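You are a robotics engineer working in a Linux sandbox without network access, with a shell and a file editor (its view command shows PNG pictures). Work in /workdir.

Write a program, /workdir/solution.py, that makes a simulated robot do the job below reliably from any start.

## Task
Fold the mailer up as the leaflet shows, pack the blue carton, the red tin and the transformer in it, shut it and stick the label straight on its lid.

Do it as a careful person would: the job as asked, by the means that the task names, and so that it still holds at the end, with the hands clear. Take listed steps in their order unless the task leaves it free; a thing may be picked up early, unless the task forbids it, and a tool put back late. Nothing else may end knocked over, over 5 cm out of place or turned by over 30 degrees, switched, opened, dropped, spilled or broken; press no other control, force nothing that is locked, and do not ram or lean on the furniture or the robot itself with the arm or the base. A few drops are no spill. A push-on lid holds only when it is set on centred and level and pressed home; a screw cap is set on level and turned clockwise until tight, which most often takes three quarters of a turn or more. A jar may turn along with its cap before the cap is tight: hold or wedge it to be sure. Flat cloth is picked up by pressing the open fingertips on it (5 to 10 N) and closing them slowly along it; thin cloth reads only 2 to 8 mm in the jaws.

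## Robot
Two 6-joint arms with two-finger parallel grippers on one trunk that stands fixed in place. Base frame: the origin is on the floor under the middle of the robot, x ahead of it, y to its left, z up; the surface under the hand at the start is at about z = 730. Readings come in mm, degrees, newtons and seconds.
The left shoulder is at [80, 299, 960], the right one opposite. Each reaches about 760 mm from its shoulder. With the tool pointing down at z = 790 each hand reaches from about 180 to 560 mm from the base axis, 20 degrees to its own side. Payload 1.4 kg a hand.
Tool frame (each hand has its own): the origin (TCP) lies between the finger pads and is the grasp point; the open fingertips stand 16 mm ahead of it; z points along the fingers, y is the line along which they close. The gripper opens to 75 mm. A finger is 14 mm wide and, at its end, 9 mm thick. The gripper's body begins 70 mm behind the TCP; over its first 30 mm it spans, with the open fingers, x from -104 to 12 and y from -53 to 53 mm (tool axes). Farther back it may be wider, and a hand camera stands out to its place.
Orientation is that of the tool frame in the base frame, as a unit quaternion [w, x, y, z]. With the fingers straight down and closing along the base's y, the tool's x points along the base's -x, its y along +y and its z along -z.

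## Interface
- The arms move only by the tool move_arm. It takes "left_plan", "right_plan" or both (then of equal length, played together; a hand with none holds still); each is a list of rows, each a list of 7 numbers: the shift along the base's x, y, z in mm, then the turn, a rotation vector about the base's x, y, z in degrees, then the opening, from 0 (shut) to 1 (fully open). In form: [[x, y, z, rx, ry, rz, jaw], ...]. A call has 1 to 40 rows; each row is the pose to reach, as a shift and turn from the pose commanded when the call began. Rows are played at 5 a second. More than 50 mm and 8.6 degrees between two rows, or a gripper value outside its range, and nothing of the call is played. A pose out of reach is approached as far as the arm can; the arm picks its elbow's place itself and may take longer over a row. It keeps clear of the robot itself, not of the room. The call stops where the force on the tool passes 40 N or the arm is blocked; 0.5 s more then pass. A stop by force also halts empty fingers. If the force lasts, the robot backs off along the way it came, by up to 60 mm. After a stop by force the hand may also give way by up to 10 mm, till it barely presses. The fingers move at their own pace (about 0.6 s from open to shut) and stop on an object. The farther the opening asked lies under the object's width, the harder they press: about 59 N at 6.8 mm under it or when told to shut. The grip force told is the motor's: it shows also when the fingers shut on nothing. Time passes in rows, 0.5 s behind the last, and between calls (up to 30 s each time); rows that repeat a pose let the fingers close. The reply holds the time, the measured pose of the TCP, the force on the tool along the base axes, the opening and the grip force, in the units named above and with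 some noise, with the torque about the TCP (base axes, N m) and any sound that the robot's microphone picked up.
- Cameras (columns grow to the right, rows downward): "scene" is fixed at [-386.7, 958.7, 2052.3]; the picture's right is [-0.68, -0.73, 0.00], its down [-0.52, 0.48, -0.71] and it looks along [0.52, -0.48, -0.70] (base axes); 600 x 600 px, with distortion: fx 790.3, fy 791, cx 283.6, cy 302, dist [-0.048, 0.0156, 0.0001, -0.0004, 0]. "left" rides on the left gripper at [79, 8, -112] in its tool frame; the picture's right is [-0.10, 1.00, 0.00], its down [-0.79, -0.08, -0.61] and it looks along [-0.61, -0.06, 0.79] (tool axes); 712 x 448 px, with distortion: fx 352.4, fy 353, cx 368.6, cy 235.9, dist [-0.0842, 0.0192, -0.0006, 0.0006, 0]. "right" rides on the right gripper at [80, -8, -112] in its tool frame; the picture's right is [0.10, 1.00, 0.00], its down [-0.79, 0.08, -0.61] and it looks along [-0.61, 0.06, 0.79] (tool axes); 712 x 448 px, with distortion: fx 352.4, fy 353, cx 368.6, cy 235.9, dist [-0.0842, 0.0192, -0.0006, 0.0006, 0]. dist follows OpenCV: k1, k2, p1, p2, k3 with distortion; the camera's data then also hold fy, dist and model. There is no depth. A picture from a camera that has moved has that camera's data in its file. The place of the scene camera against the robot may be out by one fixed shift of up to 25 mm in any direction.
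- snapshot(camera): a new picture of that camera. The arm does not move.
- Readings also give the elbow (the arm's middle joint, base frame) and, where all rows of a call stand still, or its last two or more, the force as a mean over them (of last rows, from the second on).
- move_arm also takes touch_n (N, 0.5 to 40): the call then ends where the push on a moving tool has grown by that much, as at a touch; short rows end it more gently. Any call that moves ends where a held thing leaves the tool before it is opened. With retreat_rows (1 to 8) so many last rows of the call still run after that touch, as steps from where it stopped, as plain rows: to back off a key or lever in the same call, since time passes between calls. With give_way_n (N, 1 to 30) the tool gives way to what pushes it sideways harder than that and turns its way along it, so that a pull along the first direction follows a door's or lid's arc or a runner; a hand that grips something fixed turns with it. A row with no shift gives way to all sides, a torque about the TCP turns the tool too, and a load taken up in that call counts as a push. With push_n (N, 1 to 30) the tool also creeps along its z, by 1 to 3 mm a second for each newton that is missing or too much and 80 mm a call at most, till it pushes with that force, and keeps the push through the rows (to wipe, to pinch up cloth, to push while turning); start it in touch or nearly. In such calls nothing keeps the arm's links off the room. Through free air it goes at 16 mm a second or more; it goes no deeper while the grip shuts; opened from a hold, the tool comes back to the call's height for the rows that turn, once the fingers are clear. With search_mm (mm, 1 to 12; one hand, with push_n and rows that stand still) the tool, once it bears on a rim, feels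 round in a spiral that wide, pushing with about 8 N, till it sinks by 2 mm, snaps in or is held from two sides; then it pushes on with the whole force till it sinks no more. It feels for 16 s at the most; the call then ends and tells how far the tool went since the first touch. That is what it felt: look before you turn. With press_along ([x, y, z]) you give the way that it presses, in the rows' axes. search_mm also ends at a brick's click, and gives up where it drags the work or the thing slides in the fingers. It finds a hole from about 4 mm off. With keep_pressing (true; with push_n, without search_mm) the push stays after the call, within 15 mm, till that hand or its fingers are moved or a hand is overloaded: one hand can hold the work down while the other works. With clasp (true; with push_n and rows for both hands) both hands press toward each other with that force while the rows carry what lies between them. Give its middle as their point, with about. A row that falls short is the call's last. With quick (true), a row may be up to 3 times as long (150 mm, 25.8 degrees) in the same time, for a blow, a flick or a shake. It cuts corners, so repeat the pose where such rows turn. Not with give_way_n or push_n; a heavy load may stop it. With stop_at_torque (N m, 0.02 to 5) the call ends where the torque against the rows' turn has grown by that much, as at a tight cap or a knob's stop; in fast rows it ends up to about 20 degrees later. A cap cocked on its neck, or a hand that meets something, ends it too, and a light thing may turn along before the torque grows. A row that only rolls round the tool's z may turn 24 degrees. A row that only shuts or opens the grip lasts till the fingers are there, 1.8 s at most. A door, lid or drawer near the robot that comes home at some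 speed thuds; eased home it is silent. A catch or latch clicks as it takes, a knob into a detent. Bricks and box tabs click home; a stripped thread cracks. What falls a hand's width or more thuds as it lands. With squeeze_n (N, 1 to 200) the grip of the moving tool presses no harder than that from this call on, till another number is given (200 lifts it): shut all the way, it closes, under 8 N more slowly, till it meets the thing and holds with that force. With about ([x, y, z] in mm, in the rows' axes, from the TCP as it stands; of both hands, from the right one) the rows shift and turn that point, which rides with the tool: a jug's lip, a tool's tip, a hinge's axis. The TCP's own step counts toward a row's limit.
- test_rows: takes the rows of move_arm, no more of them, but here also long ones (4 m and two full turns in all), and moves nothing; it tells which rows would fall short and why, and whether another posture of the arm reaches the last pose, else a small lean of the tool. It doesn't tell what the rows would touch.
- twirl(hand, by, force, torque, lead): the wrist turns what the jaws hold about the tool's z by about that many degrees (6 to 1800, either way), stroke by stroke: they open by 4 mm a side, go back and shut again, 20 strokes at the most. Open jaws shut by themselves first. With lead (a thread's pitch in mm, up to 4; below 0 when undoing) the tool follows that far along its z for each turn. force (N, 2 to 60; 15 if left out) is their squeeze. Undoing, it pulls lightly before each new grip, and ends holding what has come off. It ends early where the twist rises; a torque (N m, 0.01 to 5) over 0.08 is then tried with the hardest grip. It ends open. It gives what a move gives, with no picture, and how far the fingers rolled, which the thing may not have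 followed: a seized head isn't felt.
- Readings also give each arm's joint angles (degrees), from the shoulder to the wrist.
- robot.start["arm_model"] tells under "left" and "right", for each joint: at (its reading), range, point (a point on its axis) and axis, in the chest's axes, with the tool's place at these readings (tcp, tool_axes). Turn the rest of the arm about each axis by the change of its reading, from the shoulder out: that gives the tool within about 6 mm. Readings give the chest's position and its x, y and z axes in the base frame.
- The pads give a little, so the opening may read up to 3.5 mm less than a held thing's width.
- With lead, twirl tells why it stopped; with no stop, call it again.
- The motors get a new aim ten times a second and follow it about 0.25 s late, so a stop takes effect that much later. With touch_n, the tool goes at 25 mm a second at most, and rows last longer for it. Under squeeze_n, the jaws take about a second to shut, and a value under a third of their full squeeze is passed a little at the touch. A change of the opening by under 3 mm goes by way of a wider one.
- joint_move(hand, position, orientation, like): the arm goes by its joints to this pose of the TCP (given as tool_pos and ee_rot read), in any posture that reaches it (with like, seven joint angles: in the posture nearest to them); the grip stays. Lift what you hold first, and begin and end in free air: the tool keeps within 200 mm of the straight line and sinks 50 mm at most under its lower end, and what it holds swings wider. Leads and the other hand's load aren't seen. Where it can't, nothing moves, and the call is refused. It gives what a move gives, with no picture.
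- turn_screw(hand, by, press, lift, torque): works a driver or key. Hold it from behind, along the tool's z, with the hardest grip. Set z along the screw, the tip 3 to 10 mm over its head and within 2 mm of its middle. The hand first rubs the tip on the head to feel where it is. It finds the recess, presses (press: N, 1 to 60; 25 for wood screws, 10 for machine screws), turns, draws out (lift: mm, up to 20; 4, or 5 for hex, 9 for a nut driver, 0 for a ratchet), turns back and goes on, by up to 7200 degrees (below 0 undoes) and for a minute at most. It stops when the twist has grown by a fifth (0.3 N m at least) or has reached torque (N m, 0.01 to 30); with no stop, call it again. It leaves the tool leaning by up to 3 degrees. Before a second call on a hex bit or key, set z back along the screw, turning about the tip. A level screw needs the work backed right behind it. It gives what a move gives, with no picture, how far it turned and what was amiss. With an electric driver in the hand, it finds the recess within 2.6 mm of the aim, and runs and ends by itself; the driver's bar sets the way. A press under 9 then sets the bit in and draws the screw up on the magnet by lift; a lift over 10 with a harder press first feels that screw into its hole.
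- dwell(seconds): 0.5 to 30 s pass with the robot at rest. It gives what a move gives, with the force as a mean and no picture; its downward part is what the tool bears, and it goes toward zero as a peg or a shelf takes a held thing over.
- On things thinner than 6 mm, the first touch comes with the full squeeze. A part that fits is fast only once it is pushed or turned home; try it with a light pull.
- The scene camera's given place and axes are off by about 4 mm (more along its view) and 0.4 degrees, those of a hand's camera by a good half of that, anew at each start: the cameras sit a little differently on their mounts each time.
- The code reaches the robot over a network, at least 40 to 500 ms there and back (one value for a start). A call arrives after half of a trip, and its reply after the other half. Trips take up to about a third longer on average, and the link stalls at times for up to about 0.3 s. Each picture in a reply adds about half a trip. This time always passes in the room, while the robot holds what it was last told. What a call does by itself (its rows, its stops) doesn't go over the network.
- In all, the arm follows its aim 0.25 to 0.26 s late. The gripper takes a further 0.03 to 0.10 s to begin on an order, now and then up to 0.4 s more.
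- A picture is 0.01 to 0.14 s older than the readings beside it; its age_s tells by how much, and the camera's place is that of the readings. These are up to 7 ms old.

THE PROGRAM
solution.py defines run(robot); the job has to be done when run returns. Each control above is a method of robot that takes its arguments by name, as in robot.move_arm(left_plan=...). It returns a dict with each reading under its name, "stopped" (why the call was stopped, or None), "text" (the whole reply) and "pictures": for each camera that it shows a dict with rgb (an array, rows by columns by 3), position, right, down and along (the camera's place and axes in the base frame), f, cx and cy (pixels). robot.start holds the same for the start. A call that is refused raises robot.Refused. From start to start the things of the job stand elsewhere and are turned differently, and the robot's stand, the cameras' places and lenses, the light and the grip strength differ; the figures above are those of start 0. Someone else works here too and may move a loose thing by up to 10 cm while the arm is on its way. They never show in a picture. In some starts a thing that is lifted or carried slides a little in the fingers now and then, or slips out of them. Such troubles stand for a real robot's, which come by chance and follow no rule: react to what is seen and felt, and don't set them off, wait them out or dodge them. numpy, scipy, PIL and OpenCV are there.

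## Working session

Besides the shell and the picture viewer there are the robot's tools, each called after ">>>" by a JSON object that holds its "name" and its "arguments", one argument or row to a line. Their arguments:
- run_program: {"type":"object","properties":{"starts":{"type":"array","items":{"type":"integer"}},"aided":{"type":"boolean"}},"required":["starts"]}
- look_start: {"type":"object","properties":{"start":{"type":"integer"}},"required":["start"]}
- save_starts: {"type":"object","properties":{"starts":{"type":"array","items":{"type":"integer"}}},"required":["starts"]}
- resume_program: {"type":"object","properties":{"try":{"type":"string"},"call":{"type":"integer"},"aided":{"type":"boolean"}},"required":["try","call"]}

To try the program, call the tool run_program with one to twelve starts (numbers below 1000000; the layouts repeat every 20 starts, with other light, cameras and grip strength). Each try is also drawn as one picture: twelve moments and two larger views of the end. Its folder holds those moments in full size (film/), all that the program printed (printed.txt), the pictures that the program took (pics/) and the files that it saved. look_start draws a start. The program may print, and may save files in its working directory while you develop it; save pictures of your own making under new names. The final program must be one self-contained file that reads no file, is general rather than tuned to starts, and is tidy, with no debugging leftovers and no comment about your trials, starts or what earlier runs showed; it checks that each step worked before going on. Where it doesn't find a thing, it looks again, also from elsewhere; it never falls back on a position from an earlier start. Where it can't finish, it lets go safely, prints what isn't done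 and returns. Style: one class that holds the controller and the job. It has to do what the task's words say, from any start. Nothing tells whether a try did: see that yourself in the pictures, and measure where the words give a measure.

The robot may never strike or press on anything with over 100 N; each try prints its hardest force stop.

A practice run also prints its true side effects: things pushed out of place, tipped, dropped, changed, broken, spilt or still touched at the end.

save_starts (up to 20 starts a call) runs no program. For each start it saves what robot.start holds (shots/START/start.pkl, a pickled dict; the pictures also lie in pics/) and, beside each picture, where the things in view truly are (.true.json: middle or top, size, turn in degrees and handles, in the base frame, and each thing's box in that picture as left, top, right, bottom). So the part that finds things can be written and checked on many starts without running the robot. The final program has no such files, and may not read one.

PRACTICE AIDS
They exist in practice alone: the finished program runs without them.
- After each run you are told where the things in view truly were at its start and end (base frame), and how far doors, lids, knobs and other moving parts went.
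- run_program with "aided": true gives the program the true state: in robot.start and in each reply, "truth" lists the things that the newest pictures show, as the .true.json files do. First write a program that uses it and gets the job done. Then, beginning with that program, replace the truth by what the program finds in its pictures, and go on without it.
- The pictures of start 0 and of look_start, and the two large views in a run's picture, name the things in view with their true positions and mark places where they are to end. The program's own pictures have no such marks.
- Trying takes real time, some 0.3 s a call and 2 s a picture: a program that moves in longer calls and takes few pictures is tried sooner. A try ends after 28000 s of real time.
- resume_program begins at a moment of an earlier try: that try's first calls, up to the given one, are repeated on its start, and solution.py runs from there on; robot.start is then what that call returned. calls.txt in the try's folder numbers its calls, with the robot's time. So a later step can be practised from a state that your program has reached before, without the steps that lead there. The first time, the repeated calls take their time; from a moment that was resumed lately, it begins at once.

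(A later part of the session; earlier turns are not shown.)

```bash
cd /workdir; cat src/e_pack.py; cat dev/wrap.py; cat dev/x_all.py
```

```text
    # ---- the goods

    def fit_good(self, name, views, near):
        """A good's pose from views of it near a place, or from a pose that is about right; None where they disagree.

        It is taken to lie flat unless it reaches over the board's edge or does not look flat."""
        good = GOODS[name]
        x, y = near[:2] - self.home[:2]
        z = BOARD_Z + good.half_size[2] + CARD * np.all(np.abs(self.local(near[:3])[:2]) < (57, 84))
        yaws = range(0, 360, 30) if len(good.parts) > 1 and len(near) == 3 else [0]
        spread, yaw = ((8, 8, 3, 12, 5, 5), 0) if len(near) == 3 else ((4, 4, 3, 5, 5, 5), near[3])
        for loose in (0, 1)[int(x > 275 or y > 360):]:
            start = near if loose and len(near) > 3 else np.r_[near[:2], z, yaw, 0, 0]
            pose, quality = self.fit_thing(views, good.parts, start, np.multiply(spread, (1, 1, loose, 1, loose, loose)), yaws)
            if quality > 0.3:
                return pose
        return None

    def find_good(self, name):
        """Looks for a good where it was last seen, then all over the left side of the board and in the mailer."""
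        colour, z = GOODS[name].parts[0].colour, BOARD_Z + 14
        places = [self.goods.pop(name)[:3]] if name in self.goods else []
        places += [self.placed([x, y, 14], self.home) for x, y in ((170, 260), (270, 160), (30, 290), (280, 340), (-60, 170))]
        for place in places + [self.placed([0, 0, 14])] + places:
            for _ in range(3):
                view = self.peek("left", place, (260, 300, 340))
                aimed, place = place, self.spot(view, colour, z, place, 260)
                if place is None or np.linalg.norm(place - aimed) < 35:
                    break
            pose = None if place is None else self.fit_good(name, [view], place)
            if pose is not None:
                self.goods[name] = pose
                return
        raise self.Failed(f"the {name} was not found")

    def grasps(self, name):
        """The ways to grip a good, the plainest first. Skewed or rolled jaws straighten it as they close."""
        good, pose, found = GOODS[name], self.goods[name], []
        square = len(good.parts) > 1
        for turn, skew, roll, pitch in product(range(0, 360, 90 if square else 15), (0, 10, -10, 20, -20)[:5 if square else 1],
                                               (0, 9, -9), range(good.pitches[0] % 6 + 6, 76, 6)):
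            heading, width = (pose[3] + turn + skew + 180) % 360 - 180, 2 * good.half_size[turn % 180 == 0]
            if abs(heading) < 125:
                awkward = abs(heading) / 10 + abs(pitch - np.clip(pitch, *good.pitches)) + 1.5 * abs(skew) + 3 * abs(roll)
                frame = self.attitude(pose) @ self.turn(z=turn + skew) @ self.turn(x=roll)
                found.append((awkward, Grasp(frame, pitch, width, min(WIDE, width + 17 + abs(skew) / 2), 1 + abs(roll) / 4)))
        return [grasp for _, grasp in sorted(found, key=lambda pair: pair[0])]

    def pick(self, name):
        """Grips a good and lifts it; returns the tool's pitch on it and where it sits in the hand, or None."""
        good, boxes = GOODS[name], self.obstacles(but=name)

        def over(grasp, up):
            middle, rot = self.goods[name][:3], grasp.frame @ self.tilt(-grasp.pitch, 0, 0)
            away = np.interp(up, [20, 55], [0, 0.6]) * max(0, middle[1] - self.home[1] - 285)
            return Waypoint(middle + grasp.frame @ [-good.offset, 0, grasp.height] - rot @ GRIP + [0, -away, up], rot, grasp.jaw)

        def choose():
            room, grasp = self.best(self.grasps(name), lambda g: min(self.room("left", over(g, up), boxes) for up in (0, 20, 45, 80)))
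            self.check(room > -6, f"the {name} lies out of the hand's reach")
            return grasp

        self.travel("left", over(choose(), 80), hold=1)
        pose = self.fit_good(name, [self.look("left")], self.goods[name])
        if pose is None or np.linalg.norm(pose[:3] - self.goods[name][:3]) > 12:
            return None
        self.goods[name] = pose
        grasp = choose()
        self.travel("left", over(grasp, 80))
        lag = self.settle("left", over(grasp, 45), tolerance=1.5, tries=2)
        low = self.moved(over(grasp, 0), lag)
        self.go("left", [self.moved(over(grasp, 20), lag), low], step=10, hold=1)
        if self.pose("left")[0][2] - over(grasp, 0).pos[2] < 6:
            self.go("left", [low._replace(jaw=0)], hold=5, squeeze_n=30)
        pos, rot = self.pose("left")
        if abs(self.width("left") + 1 - grasp.width) > 5:
            self.go("left", [low, low] + [over(grasp, up) for up in (20, 45, 80)], squeeze_n=200)
            return None
        self.go("left", [over(grasp, up)._replace(jaw=0) for up in (20, 45, 80)], step=20)
        return grasp.pitch, (pose[:3] - pos) @ rot * [1, 0, 1]

    def stow(self, name, pitch, held):
        """Sets a good down in its place in the mailer, or beside it for a new grip where this one does not suit."""
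        good, width = GOODS[name], self.width("left")
        (x, y), tool, lean, rest = good.slot, np.clip(pitch, *good.pitches), -good.slot[1] / 5, CARD
        if abs(pitch - tool) > 13:
            others = [self.local(pose[:3])[:2] for other, pose in self.goods.items() if other != name]
            x, y = max(((20, 225), (120, 240), (20, 300)), key=lambda spot: min(110, *np.linalg.norm(np.subtract(others, spot), axis=1)))
            tool, lean, rest = np.clip(pitch, 15, 47), 0, 0
        rest += good.half_size[2] + 0.5 + 0.6 * good.half_size[0] * (abs(self.sin(pitch - tool)) + abs(self.sin(lean)))

        def put(ahead, z, jaw=0.0):
            return self.at([x + ahead, y, z], self.turn(x=-lean) @ self.tilt(-tool, 0, 0), jaw, held)

        self.travel("left", put(-4, 108), holding=name)
        if self.width("left") < width - 6 or width < 20:
            return
        lag = self.settle("left", put(-3, 80), tolerance=1.5, tries=2)
        self.go("left", [self.moved(put(*place), lag) for place in ((-3, 45), (-2, rest + 6))], step=15)
        self.go("left", [self.moved(put(0, rest), lag)], step=3, hold=1)
        self.go("left", [self.moved(put(*place, width + 6), lag) for place in ((0, rest), (0, rest), (0, rest), (-3, 35), (-4, 108))],
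                squeeze_n=200)
        self.goods[name] = np.r_[self.placed([x, y, rest]), self.box[2], 0, 0]
        self.travel("left", self.lookout("left"))
        self.locate(("lid", "flap"))

    def stowed(self, name):
        """Whether a good lies flat in its place, clear of where the lid's flap and wings go."""
        good, pose = GOODS[name], self.goods[name]
        corners = self.local(np.vstack([part.corners for part in good.parts]) @ self.attitude(pose).T + pose[:3])
        return (np.linalg.norm(self.local(pose[:3])[:2] - good.slot) < 14 and corners[:, 0].min() > -54
                and np.abs(corners[:, 1]).max() < 76 and corners[:, 2].max() < 34)

    def pack(self, name):
        for _ in range(6):
            if not self.stowed(name):
                grip = self.pick(name)
                if grip:
                    self.stow(name, *grip)
                self.find_good(name)
        self.check(self.stowed(name), f"the {name} could not be packed")

    def pack_goods(self):
        self.reach("right", [self.lookout("right")])
        middle = self.placed([170, 260, 14], self.home)
        view = self.peek("left", middle, (340,))
        spots = {name: self.spot(view, good.parts[0].colour, middle[2], middle, 260) for name, good in GOODS.items()}
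        self.goods = {name: np.r_[spot, 0, 0, 0] for name, spot in spots.items() if spot is not None}
        for name in reversed(GOODS):
            self.find_good(name)
        for name in GOODS:
            self.pack(name)
        self.travel("left", self.lookout("left"))

    # ---- the label

    def see_label(self, place, yaw):
        """The pose of the label where it lies level around a place, or None."""
        view = self.peek("right", place, (220, 260))
        place = self.spot(view, "white", place[2], place, 110)
        if place is None:
            return None
        pose, quality = self.fit_thing([view], LABEL, np.r_[place, yaw, 0, 0], (4, 4, 0, 4, 0, 0))
        return pose if quality > 0.5 else None

    def take_label(self):
        """Pinches the end of the label that overhangs its feeder, and peels it off."""
        def grip(ahead, up, jaw=0.0):
            turn = self.turn(z=pose[3])
            rot = turn @ self.tilt(-60, 0, 90)
            return Waypoint(pose[:3] + turn @ [ahead - 45, 0, up] - TIP * rot[:, 2], rot, jaw)

        poses = (self.see_label(self.placed([x, y, 75], self.home), self.home[2])
                 for x, y in ((170, -275), (120, -220), (200, -320), (170, -275)))
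        pose = next((pose for pose in poses if pose is not None), None)
        self.check(pose is not None, "the label was not found on its feeder")
        self.go("right", [grip(-50, 100, 30), grip(-35, 45, 30), grip(-25, 12, 30)])
        lag = self.settle("right", grip(11, 0, 30))
        self.go("right", [self.moved(grip(11, 0, jaw), lag) for jaw in (15, 0)], hold=4)
        self.go("right", [grip(9, 10), grip(4, 25), grip(-5, 50), grip(-20, 80)], step=8)

    def label_in_hand(self):
        """Shows the label to the left camera; returns its turn in the jaws and the place of its held end there, or None."""
        rot, tip = self.tilt(-50, 0, 90), self.placed([-20, LABEL_AT[1], 150])
        self.go("right", [Waypoint(tip + [0, 0, 20] - TIP * rot[:, 2], rot, 0), Waypoint(tip - TIP * rot[:, 2], rot, 0)])
        self.go("left", [self.gaze(tip + [75, -12, -24], self.tilt(-6, 12, -90), 280)._replace(jaw=0)], hold=1)
        pos, rot = self.pose("right")
        start = np.r_[pos + TIP * rot[:, 2] + self.turn(y=46) @ [34, 0, 0], 0, 0, 46]
        pose, quality = self.fit_thing([self.look("left")], LABEL, start, (3, 4, 0, 5, 0, 3))
        self.go("left", [self.lookout("left")._replace(jaw=0)])
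        return (pose[3], (pose[:3] - 34 * self.attitude(pose)[:, 0] - pos) @ rot * [1, 0, 1]) if quality > 0.4 else None

    def lay_label(self, skew, held):
        """Sets the label's far end on the lid and bends the rest down after it."""
        def grip(x, z, jaw=0.0):
            return self.at([x, LABEL_AT[1], z], self.tilt(-50, 0, 90) @ self.turn(y=skew), jaw, held)

        along, path = (np.arange(50) + 0.5) / 50, []
        for slope, loose in ((46, 79), (36, 79), (26, 79), (16, 79), (8, 79), (0, 79), (0, 50), (0, 35)):
            bend = slope + (40 - slope) * along ** 2
            path.append((LABEL_AT[0] - 34 + loose * (1 - self.cos(bend).mean()), 61.5 + loose * self.sin(bend).mean()))
        lag = self.settle("right", grip(path[0][0], path[0][1] + 6))
        x, z = path[-1]
        self.go("right", [self.moved(grip(*p), lag) for p in path], step=5, hold=1)
        self.go("right", [self.moved(grip(x, z + 2, 7.5), lag), self.moved(grip(x, z + 5, 15), lag)], hold=2)
        self.go("right", [grip(x - 8, z + 5, 15), grip(x - 20, z + 8, 15), grip(x - 22, z + 30, 15)], step=5)
        self.go("right", [grip(-40, 140, 15), self.lookout("right")])

    def press_label(self):
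        """Dabs the label down all over with both fingertips, from its middle line outward."""
        def tip(x, jaw, z, force=0.0):
            return self.at([LABEL_AT[0] + x, LABEL_AT[1], z], self.tilt(-3, 0, 0), jaw, (4, 0, TIP), (0, 0, -force))

        self.go("right", [self.parked("right")])
        self.reach("left", [tip(0, 0, 115), tip(37, 0, 75)])
        for jaw, way in ((0, -1), (26, 1), (52, -1)):
            self.go("left", [tip(x, jaw, z, force) for x in way * np.linspace(-37, 37, 6)
                             for z, force in ((69, 0), (64, 0), (60, 4), (59.5, 6), (59.5, 6), (69, 0), (69, 0))])
        self.go("left", [tip(-20, 52, 130)])

    def stick_label(self):
        for _ in range(3):
            self.take_label()
            grip = self.label_in_hand()
            if grip:
                break
        self.check(grip, "the label did not come off its feeder")
        self.lay_label(*grip)
        self.locate()
        self.press_label()
        self.check(self.support(self.locate(), {}, {"lid": 80}) > 0, "the lid came open again")
        pose = self.see_label(self.placed([*LABEL_AT, 60]), self.box[2])
        self.check(pose is not None and abs(pose[3] - self.box[2]) < 5 and np.linalg.norm(self.local(pose[:3])[:2] - LABEL_AT) < 10,
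                   "the label does not lie straight in its place")

    # ---- the job

    def steps(self):
        return [("finding the mailer", self.calibrate), ("the front wall", self.raise_front), ("the back wall", self.raise_back),
                ("the right ears", self.fold_right_ears), ("the right wall", self.fold_right_side),
                ("the left wall", self.fold_left_side), ("packing the goods", self.pack_goods),
                ("the lid's wings", self.fold_wings), ("the tuck flap", self.crease_flap),
                ("shutting the lid", self.shut_lid), ("the label", self.stick_label)]

    def withdraw(self):
        """Lets go and takes both hands up and away."""
        for hand in HANDS:
            for path in ([self.here(hand, max(30, self.width(hand)))] * 3,
                         [self.moved(self.here(hand, max(30, self.width(hand))), [0, 0, 60], back=50)], [self.parked(hand)]):
                try:
                    self.go(hand, path, squeeze_n=200)
                except (self.Failed, self.robot.Refused):
                    pass

    def work(self):
        steps = self.steps()
        for k, (name, step) in enumerate(steps):
            try:
                step()
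            except (self.Failed, self.robot.Refused) as reason:
                print(f"Stopped: {reason}. Not done: {', '.join(name for name, _ in steps[k:])}.")
                self.withdraw()
                return
        self.both(lambda hand: [self.parked(hand)])
        print("The mailer is folded, packed, shut and labelled.")


def run(robot):
    Packer(robot).work()

# ======== development wrapper
import pickle, os, sys, time, traceback
np.set_printoptions(precision=1, suppress=True, linewidth=170)
SHORT = {'front wall':'F','back wall':'B','lid':'lid','tuck flap':'flap','left lid wing':'wL','right lid wing':'wR',
 'left front ear':'eFL','right front ear':'eFR','left back ear':'eBL','right back ear':'eBR',
 'left outer wall':'oL','left wall top':'tL','left inner wall':'iL','right outer wall':'oR','right wall top':'tR','right inner wall':'iR'}
SHORT = {'mailer '+k:v for k,v in SHORT.items()}
class Count:
    def __init__(s, r): s.r = r; s.n = 0; s.start = r.start; s.Refused = r.Refused; s.T={}; s.now={}; s.note(r.start)
    def note(s,r):
        s.now={t['name']:t for t in r.get('truth',[])}; s.T.update(s.now)
    def __getattr__(s, k):
        f = getattr(s.r, k)
        def g(**kw):
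            s.n += 1
            r = f(**kw); s.note(r)
            if k != 'snapshot':
                extra = [l for l in r['text'].split('\n') if l and not l.startswith(('clock', 'left_', 'right_', 'chest', 'left joints', 'right joints', 'stops so far')) and 'stops so far' not in l]
                if extra: log('   ! #%d' % s.n, ' | '.join(extra).replace('hand out of reach, approached as far as the arm can','SHORT').replace('; the commanded pose is now the measured one','')[:220])
            return r
        return g
LOG=[None]
def log(*a):
    if LOG[0] is None: LOG[0]=open('log.txt','w')
    print(*a,file=LOG[0],flush=True)
def caller():
    f=sys._getframe(2)
    while f.f_code.co_name in('go','both','reach','move','settle','<lambda>','wait','look','<listcomp>','travel','peek'): f=f.f_back
    return '%s:%d'%(f.f_code.co_name,f.f_lineno-f.f_code.co_firstlineno)
class Dev(Packer):
    def __init__(s,robot,path=None):
        c=Count(robot)
        if path: c.start={**c.start,'pictures':{h:{'rgb':np.ones((9,9,3))+np.arange(9)[:,None,None]} for h in HANDS}}
        super().__init__(c); s.seen={}; s.offs=np.zeros(3); s.lastm=None; s.k=0
        if path:
            s.__dict__.update(pickle.load(open(path,'rb'))); s.robot.n=s.ncalls; s.robot.T={**s.T,**s.robot.T}
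            s.goal={h:g and Waypoint(*g) for h,g in s.goal.items()}
    def save(s):
        s.wait(.5); s.ncalls=s.robot.n; s.T=s.robot.T
        D={k:v for k,v in s.__dict__.items() if k not in('robot','state','marks')}; D['goal']={h:g and tuple(g) for h,g in s.goal.items()}
        pickle.dump(D,open('step%d.pkl'%s.k,'wb'))
    def true_box(s):
        m=s.robot.T.get('mailer'); return np.array([*m['centre'][:2],m['yaw']+90.])+s.offs if m else None
    def status(s,tag,hands=()):
        T=s.robot.now; t='#%d %s'%(s.robot.n,tag)
        if 'mailer' in T:
            m=(*np.array(T['mailer']['centre']).astype(int).tolist(),T['mailer']['yaw']+90,T['mailer']['tilt'])
            if m!=s.lastm: t+=' M(%d,%d,%d) y%g t%g'%m
            s.lastm=m
        for k,v in SHORT.items():
            if k in T and abs(T[k]['now']-s.seen.get(v,0))>=.9: s.seen[v]=T[k]['now']; t+=' %s=%.3g'%(v,T[k]['now'])
        for k in (*GOODS,'label'):
            if k in T:
                c=(*np.array(T[k]['centre']).astype(int).tolist(),T[k]['yaw'],T[k]['tilt'])
                if k in s.seen and np.abs(np.subtract(c,s.seen[k])).max()>1: t+=' %s(%d,%d,%d y%d t%d)'%(k[:4],*c)
                s.seen[k]=c
        for h in hands:
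            g=s.goal[h]; p,R=s.pose(h); e=(g.pos+16*g.rot[:,2]-p-16*R[:,2])@s.turn(z=s.box[2]) if g else np.zeros(3)
            t+=' %s e(%.0f,%.0f,%.0f) F(%.0f,%.0f,%.0f) w%.1f'%(h[0],*e,*s.state[h+'_wrist_force'],s.width(h))
        log(t)
    def move(s,paths,**o):
        c=caller()
        try: super().move(paths,**o)
        finally:
            if c[:5]!='study': s.status(c,paths)
    def wait(s,seconds):
        c=caller(); super().wait(seconds)
        if seconds>.5: s.status(c)
    def look(s,cam):
        c=caller(); v=super().look(cam)
        if c[:5]!='study' or getattr(s,'keep_all',0):
            D={k:x for k,x in v.items() if k not in('redness','warmth','card','blue','red','yellow','grey','white')}; D['rgb']=np.clip(v['rgb'],0,255).astype(np.uint8)
            D.update(truth=s.robot.now,T=dict(s.robot.T),box=s.box,folds=dict(s.folds),offs=s.offs,caller=c,home=s.home)
            os.makedirs('views',exist_ok=True); pickle.dump(D,open('views/%03d_%s.pkl'%(s.robot.n,cam),'wb'))
            s.status('look '+cam)
        return v
    def fit_arms(s,views):
        r=super().fit_arms(views)
        if len(views)>12: log('  fit',len(views),r,s.error['left'][18:],s.error['right'][18:])
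        return r
    def calibrate(s):
        super().calibrate(); t=s.true_box()
        if t is not None: s.offs=s.box-t; log('  calibrated',s.box,'offs',s.offs)
    def fit_mailer(s,views,box,loose):
        b,f,n=super().fit_mailer(views,box,loose); t=s.true_box()
        log('  located',b,'err',None if t is None else b-t,'n',n,' '.join('%s %.0f'%(k,f[k]) for k in loose))
        return b,f,n
    def support(s,views,folds,rather_than):
        v=super().support(views,folds,rather_than); log('  support %.2f against'%v,rather_than); return v
    def fit_thing(s,views,parts,pose,*a,**k):
        x,q=super().fit_thing(views,parts,pose,*a,**k); name=next((n for n,g in GOODS.items() if g.parts is parts),'label'); t=s.robot.T.get(name)
        log('  fit',name[:4],s.local(x[:3]),x[3:],'q %.2f'%q,*(('err',x[:3]-t['centre']-[*s.offs[:2],0],'%.0f'%((x[3]-t['yaw']+45)%90-45)) if t else ()))
        return x,q
    def best(s,ch,f,enough=4.):
        ch=list(ch); r,c=Packer.best(ch,f,enough); who=sys._getframe(1).f_code.co_name; i=[x is c for x in ch].index(True)
        if who=='choose': log('  grasp h%d p%d%s r%.0f #%d'%(np.degrees(np.arctan2(c[0][1,0],c[0][0,0])),c[1],' roll'*(c[4]>1),r,i))
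        elif r<enough or who=='travel' and i>0: log('  %s #%d r%.0f'%(who,i,r))
        return r,c
    def work(s,last=99):
        steps=s.steps()
        while s.k<min(last,len(steps)):
            log('== step',s.k,steps[s.k][0],'call',s.robot.n,'clock %.0f'%s.state['clock'],'real %.0f'%(time.time()-T0))
            steps[s.k][1](); s.k+=1; s.save()
        if s.k==len(steps): s.both(lambda h:[s.parked(h)]); log('DONE clock',s.state['clock'])
T0=time.time()
def run(robot):
    try: main(robot)
    except Exception as e:
        log('FAILED',repr(e),' < '.join('%s:%d'%(f.name,f.lineno) for f in traceback.extract_tb(e.__traceback__)[::-1][:6]))
        if not isinstance(e,Packer.Failed): log(traceback.format_exc()[-600:])
        for c in('scene',*HANDS): robot.snapshot(camera=c)
    log('real %.0f s'%(time.time()-T0))
def main(robot):
    Dev(robot).work()
```

```bash
cd /workdir; ls runs | tail -20; for s in runs/097_start*; do echo "$s: $(tail -n 3 $s/log.txt | cut -c1-150 | tr '\n' '|')"; done
```

```text
092_start3
092_start5
092_start6
092_start9
093_start9
094_start9
095_start9
096_start9
097_start20
097_start21
097_start22
097_start23
097_start24
097_start25
097_start27
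097_start31
097_start33
097_start36
097_start38
097_start39
runs/097_start20:   fit labe [ 1.  18.2 60. ] [31.7  0.   0. ] q 0.27 err [ 38.5  42.9 -37. ] -14|FAILED Failed('the label does not lie straight in its place') check:868 < stick_label:1524 < work:1664 < main:1675 < run:1668|real 1777 s|
runs/097_start21: #220 pick:23 l e(0,0,0) F(1,-5,-0) w71.4|FAILED Failed('stopped in row 6 (left hand): the force on the tool passed its limit at 57 N (the readings are from after the stop); the commanded pose|real 1236 s|
runs/097_start22:   fit tran [246.4 108.9  11. ] [242.   0.   0.] q 0.67 err [ 5.2 -0.8  0. ] 1|FAILED Failed('the transformer could not be packed') check:868 < pack:1432 < pack_goods:1443 < work:1664 < main:1675 < run:1668|real 1791 s|
runs/097_start23: #279 look left|FAILED Failed('the transformer was not found') find_good:1345 < pack:1431 < pack_goods:1443 < work:1664 < main:1675 < run:1668|real 1563 s|
runs/097_start24: #340 work:5 l e(-3,-0,1) F(2,-0,1) w75.1 r e(-0,1,2) F(-1,0,-0) w74.6|DONE clock 849.6|real 1733 s|
runs/097_start25: #357 work:5 l e(-1,0,1) F(2,1,0) w75.1 r e(-0,1,0) F(-2,0,-2) w74.9|DONE clock 933.6|real 2118 s|
runs/097_start27:   support -0.68 against {'lid': 80}|FAILED Failed('the lid came open again') check:868 < stick_label:1522 < work:1664 < main:1675 < run:1668|real 1971 s|
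runs/097_start31:   fit labe [-10.1  23.3  60. ] [-29.2   0.    0. ] q 0.36 err [ 21.9  16.4 -44. ] -0|FAILED Failed('the label does not lie straight in its place') check:868 < stick_label:1524 < work:1664 < main:1675 < run:1668|real 2029 s|
runs/097_start33:   fit blue [306.2 299.3   6.8] [186.1   0.7  12. ] q 0.67 err [ 4.7  2.1 -1.2] 0|FAILED Failed('the blue carton could not be packed') check:868 < pack:1432 < pack_goods:1443 < work:1664 < main:1675 < run:1668|real 1310 s|
runs/097_start36:   support -0.20 against {'right back ear': 5}|FAILED Failed('the right back ear did not stay in') secure_ear:1052 < fold_right_ears:1187 < work:1664 < main:1675 < run:1668|real 558 s|
runs/097_start38: #301 look left|FAILED Failed('the transformer was not found') find_good:1345 < pack:1431 < pack_goods:1443 < work:1664 < main:1675 < run:1668|real 1763 s|
runs/097_start39: #329 work:5 l e(-0,0,1) F(2,-0,0) w75.0 r e(1,1,0) F(-3,1,-2) w74.8|DONE clock 830.5|real 1668 s|
```

```bash
cd /workdir; cat dev/dry.py; ls runs/097_start24
```

```text
"""dry run: a perfect robot with real calibration errors, checks reach and clearances of all rows"""
import sys,pickle,json,glob,os; sys.path.insert(0,'/workdir/dev')
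from packer import *
import packer
np.set_printoptions(precision=1,suppress=True,linewidth=170)
class Fake:
    Refused=KeyError
    def __init__(s,n): s.start=pickle.load(open(f'/workdir/shots/{n}/start.pkl','rb'))
CAL={int(f.split('start')[1].split('/')[0]):f for f in sorted(glob.glob('/workdir/runs/*/step1.pkl')) if np.any(pickle.load(open(f,'rb'))['offs'])}
class Dry(Packer):
    def __init__(s,n,cal=None):
        super().__init__(Fake(n)); s.T={}; s.offs=np.zeros(3)
        for f in glob.glob(f'/workdir/shots/{n}/pics/*.true.json'):
            for t in json.load(open(f))['things']: s.T[t['name']]=t
        if cal is not None: D=pickle.load(open(CAL[cal],'rb')); s.error=D['error']; s.offs=D['offs']
        m=s.T['mailer']; s.box=np.array([*m['centre'][:2],m['yaw']+90.])+s.offs; s.home=s.box.copy(); s.state=dict(s.state); s.rows=[]; s.t=0; s.w=45; s.packed={}; s.notes=[]
        s.q={h:Packer.joints(s,h) for h in HANDS}
    def joints(s,h): return s.q[h]
    def calibrate(s): s.both(lambda h:[s.parked(h)]); s.rows=[]
    def check(s,*a): pass
    def wait(s,t): s.t+=t
    def look(s,c): return None
    def support(s,*a): return 1
    def fit_mailer(s,v,b,l): return s.box,s.folds,999
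    def follow(s,h): pass
    def overshoot(s,h): return np.zeros(3)
    def resync(s): pass
    def has_card(s,h): return True
    def hold_down(s,h,*a,**k): s.state[h+'_wrist_force']=[0,0,22]; super().hold_down(h,*a,**k)
    def feel_board(s,h,f,o): s.go(h,[f(0)]); return 0
    def width(s,h): return s.w
    def braced(s,h,q,push): return q
    def true_joints(s,h,pos,rot,q):
        q,m=super().true_joints(h,pos,rot,q); s.miss=max(getattr(s,'miss',0),m); return q,m
    def move(s,*a,**k): s.miss=0; super().move(*a,**k)
    def tp(s,name):
        if name in s.packed: return s.packed[name]
        t=s.T[name]; return np.r_[np.array(t['centre'])+[*s.offs[:2],0],t['yaw'],0,t['tilt']]
    def spot(s,v,c,z,near,reach): return np.r_[s.tp({'b':'blue carton','r':'red tin','y':'transformer','w':'label'}[c[0]])[:2],z]
    def fit_good(s,name,*a,**k): s.cur=name; return s.tp(name)
    def grasps(s,name): s.G=super().grasps(name); return s.G
    def best(s,ch,f,enough=4.):
        ch=list(ch); r,c=Packer.best(ch,f,enough); who=sys._getframe(1).f_code.co_name; i=[x is c for x in ch].index(True)
        if who=='choose': s.w=c[2]; s.note='h%d p%d%s r%.0f #%d'%(np.degrees(np.arctan2(c[0][1,0],c[0][0,0])),c[1],' roll'*(c[4]>1),r,i)
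        elif r<enough or who=='travel' and i>4: s.notes.append('%s<%s#%d r%.0f'%(who,sys._getframe(2).f_code.co_name,i,r))
        return r,c
    def stow(s,name,*a): s.notes.append(name[:3]+' '+s.note); super().stow(name,*a); s.packed[name]=s.goods[name]
    def fit_thing(s,v,parts,pose,*a,**k): return (np.r_[s.tp('label')[:3],s.T['label']['yaw']+90,0,0] if pose[5]==0 else pose),1
    def play(s,rows,**o):
        f=sys._getframe(2)
        while f.f_code.co_name in('go','both','reach','move','settle','<lambda>'): f=f.f_back
        tag='%s:%d'%(f.f_code.co_name,f.f_lineno-f.f_code.co_firstlineno)
        rows=s.spaced(rows); s.t+=.2*len(rows)+.7
        for r in rows:
            for h,w in r.items(): s.command[h]=w[:2]; s.jaw[h]=w.jaw; s.q[h]=s.solve(h,w.pos,w.rot,s.q[h])[0]
            s.rows.append((tag,list(r),{h:(*s.command[h],s.jaw[h]) for h in HANDS},s.box.copy(),dict(s.folds),s.miss,{h:s.q[h] for h in HANDS},{h:s.true_pose(h,s.q[h]) for h in HANDS}))
import plan
def spheres(d,h,which):
    M=d.home[:2]; o=np.array([*M,741.]); k=2 if which=='nom' else 7
    pos=np.array([r[k][h][0] for r in d.rows])-o; R=np.array([r[k][h][1] for r in d.rows]); jw=np.array([r[2][h][2] for r in d.rows])
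    A,L,_,_=plan.arm(h,M,pos,R,0); B=plan.arm(h,M,pos,R,1)[0]
    return A+(B-A)*jw[:,None,None]/75,L
LIM=dict(joint=2.5,shelf=10,feeder=3,bench=3,leaflet=5,arm=8,miss=-3,board=3)
def audit(d,lim=LIM,self_by='nom'):
    M=d.home[:2]; S={}; out={}; rows=d.rows
    for h in HANDS:
        s_,L=spheres(d,h,'true'); n_=S[h]=spheres(d,h,'nom')[0] if self_by=='nom' else s_-[*d.offs[:2],0,0]; tip=np.char.startswith(L,'tip')|np.char.startswith(L,'fin')
        q=np.array([r[6][h] for r in rows]); lm=d.model[h]['range']
        m=lambda D:(D.min(1),L[D.argmin(1)]); nn=['']*len(rows)
        J=np.degrees(np.minimum(q-lm[:,0],lm[:,1]-q))
        out[h]=dict(joint=(J.min(1),J.argmin(1)),shelf=m(plan.boxd(n_,[-500,-900,49],[165-M[0],900,134])+5),
          feeder=m(plan.boxd(s_,[146,-335,0],[266,-215,75])+99*tip),bench=m(np.minimum(plan.boxd(s_,[-500,381,86],[325,900,123]),plan.boxd(s_,[-400,490,0],[300,900,450]))),
          leaflet=m(np.where(s_[...,1]<130,(300-s_[...,0])*plan.c(35)+(s_[...,2]+11)*plan.s(35)-s_[...,3],99)),board=m(s_[...,2]-s_[...,3]+99*tip),miss=(-np.array([r[5] for r in rows]),nn))
    v=[];l=[]
    for a,b in zip(S['left'],S['right']):
        D=np.linalg.norm(a[:,None,:3]-b[None,:,:3],axis=2)-a[:,None,3]-b[None,:,3]-10; i,j=np.unravel_index(D.argmin(),D.shape); v.append(D[i,j]); l.append(L[i]+'/'+L[j])
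    out['left']['arm']=out['right']['arm']=(v,l); bad={}
    for i,r in enumerate(rows):
        for h in r[1]:
            for k,(v,l) in out[h].items():
                if v[i]<lim[k]: bad[r[0],h[0],k]=min(bad.get((r[0],h[0],k),(99,'')),(v[i],str(l[i])))
    return bad
def one(a):
    exec(os.environ.get('SET',''),packer.__dict__)
    n,cal=a; d=Dry(n,cal); k0,k1=map(int,os.environ.get("K","0:99").split(':'))
    for k,(name,st) in enumerate(d.steps()[:k1]):
        if k0>=6 and k<k0:
            if k==5:
                d.box=np.array([max(352,d.home[0]),d.home[1]-7,1.5]); d.folds.update(front=86,back=86,**{h+e:v for h in HANDS for e,v in((' front ear',90),(' back ear',90),(' outer',89.5),(' top',88),(' inner',92))})
                d.both(lambda h:d.via(h,d.lookout(h).rot)+[d.lookout(h)])
            if k==7: d.folds.update({h+' wing':88 for h in HANDS})
            if k==8: d.folds['flap']=68
            if k==9: d.folds.update(front=84.5, back=91.3, lid=90, flap=89)
            continue
        if k==k0: d.rows=[]; d.t=0
        try: st()
        except Packer.Failed as e: print(n,name,e,flush=True)
    if d.notes: print(n,'; '.join(d.notes),flush=True)
    lim={**LIM,**eval('dict(%s)'%os.environ.get('LIM',''))}
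    return '%d'%n+('' if cal==n else 'c%s'%cal),d.t,audit(d,lim,os.environ.get('BY','nom'))
if __name__=='__main__':
    from multiprocessing import Pool
    jobs=[tuple(map(int,a.split('c'))) if 'c' in a else (int(a),int(a) if int(a) in CAL else None) for a in sys.argv[1:]]
    res=Pool(2).map(one,jobs); allb={}
    for n,t,bad in res:
        for k,v in bad.items(): allb.setdefault(k,{}).setdefault(v[1],[]).append('%s:%.0f'%(n,v[0]))
    print('sim time %.0f'%res[0][1])
    for k,v in sorted(allb.items()): print(*k,' | '.join(l+' '+' '.join(x) for l,x in v.items()))
calls.txt
film
film.png
log.txt
pics
printed.txt
solution.py
step1.pkl
step10.pkl
step11.pkl
step2.pkl
step3.pkl
step4.pkl
step5.pkl
step6.pkl
step7.pkl
step8.pkl
step9.pkl
views
```

```bash
cd /workdir; cat runs/097_start*/log.txt | grep '^   !' | sed 's/#[0-9]*//; s/[0-9.]\+/N/g' | sort | uniq -c | sort -rn | cut -c1-220; echo; for s in runs/097_start*; do echo "$s $(grep -c . $s/printed.txt)"; done; cat runs/097_start24/printed.txt | head
```

```text
     22    !  heard: click, click
      4    !  stopped in row N (right hand): the held thing left the tool
      1    !  stopped in row N (left hand): the held thing left the tool
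      1    !  stopped in row N (left hand): the force on the tool passed its limit at N N (the readings are from after the stop)

runs/097_start20 0
runs/097_start21 0
runs/097_start22 0
runs/097_start23 0
runs/097_start24 0
runs/097_start25 0
runs/097_start27 0
runs/097_start31 0
runs/097_start33 0
runs/097_start36 0
runs/097_start38 0
runs/097_start39 0
```

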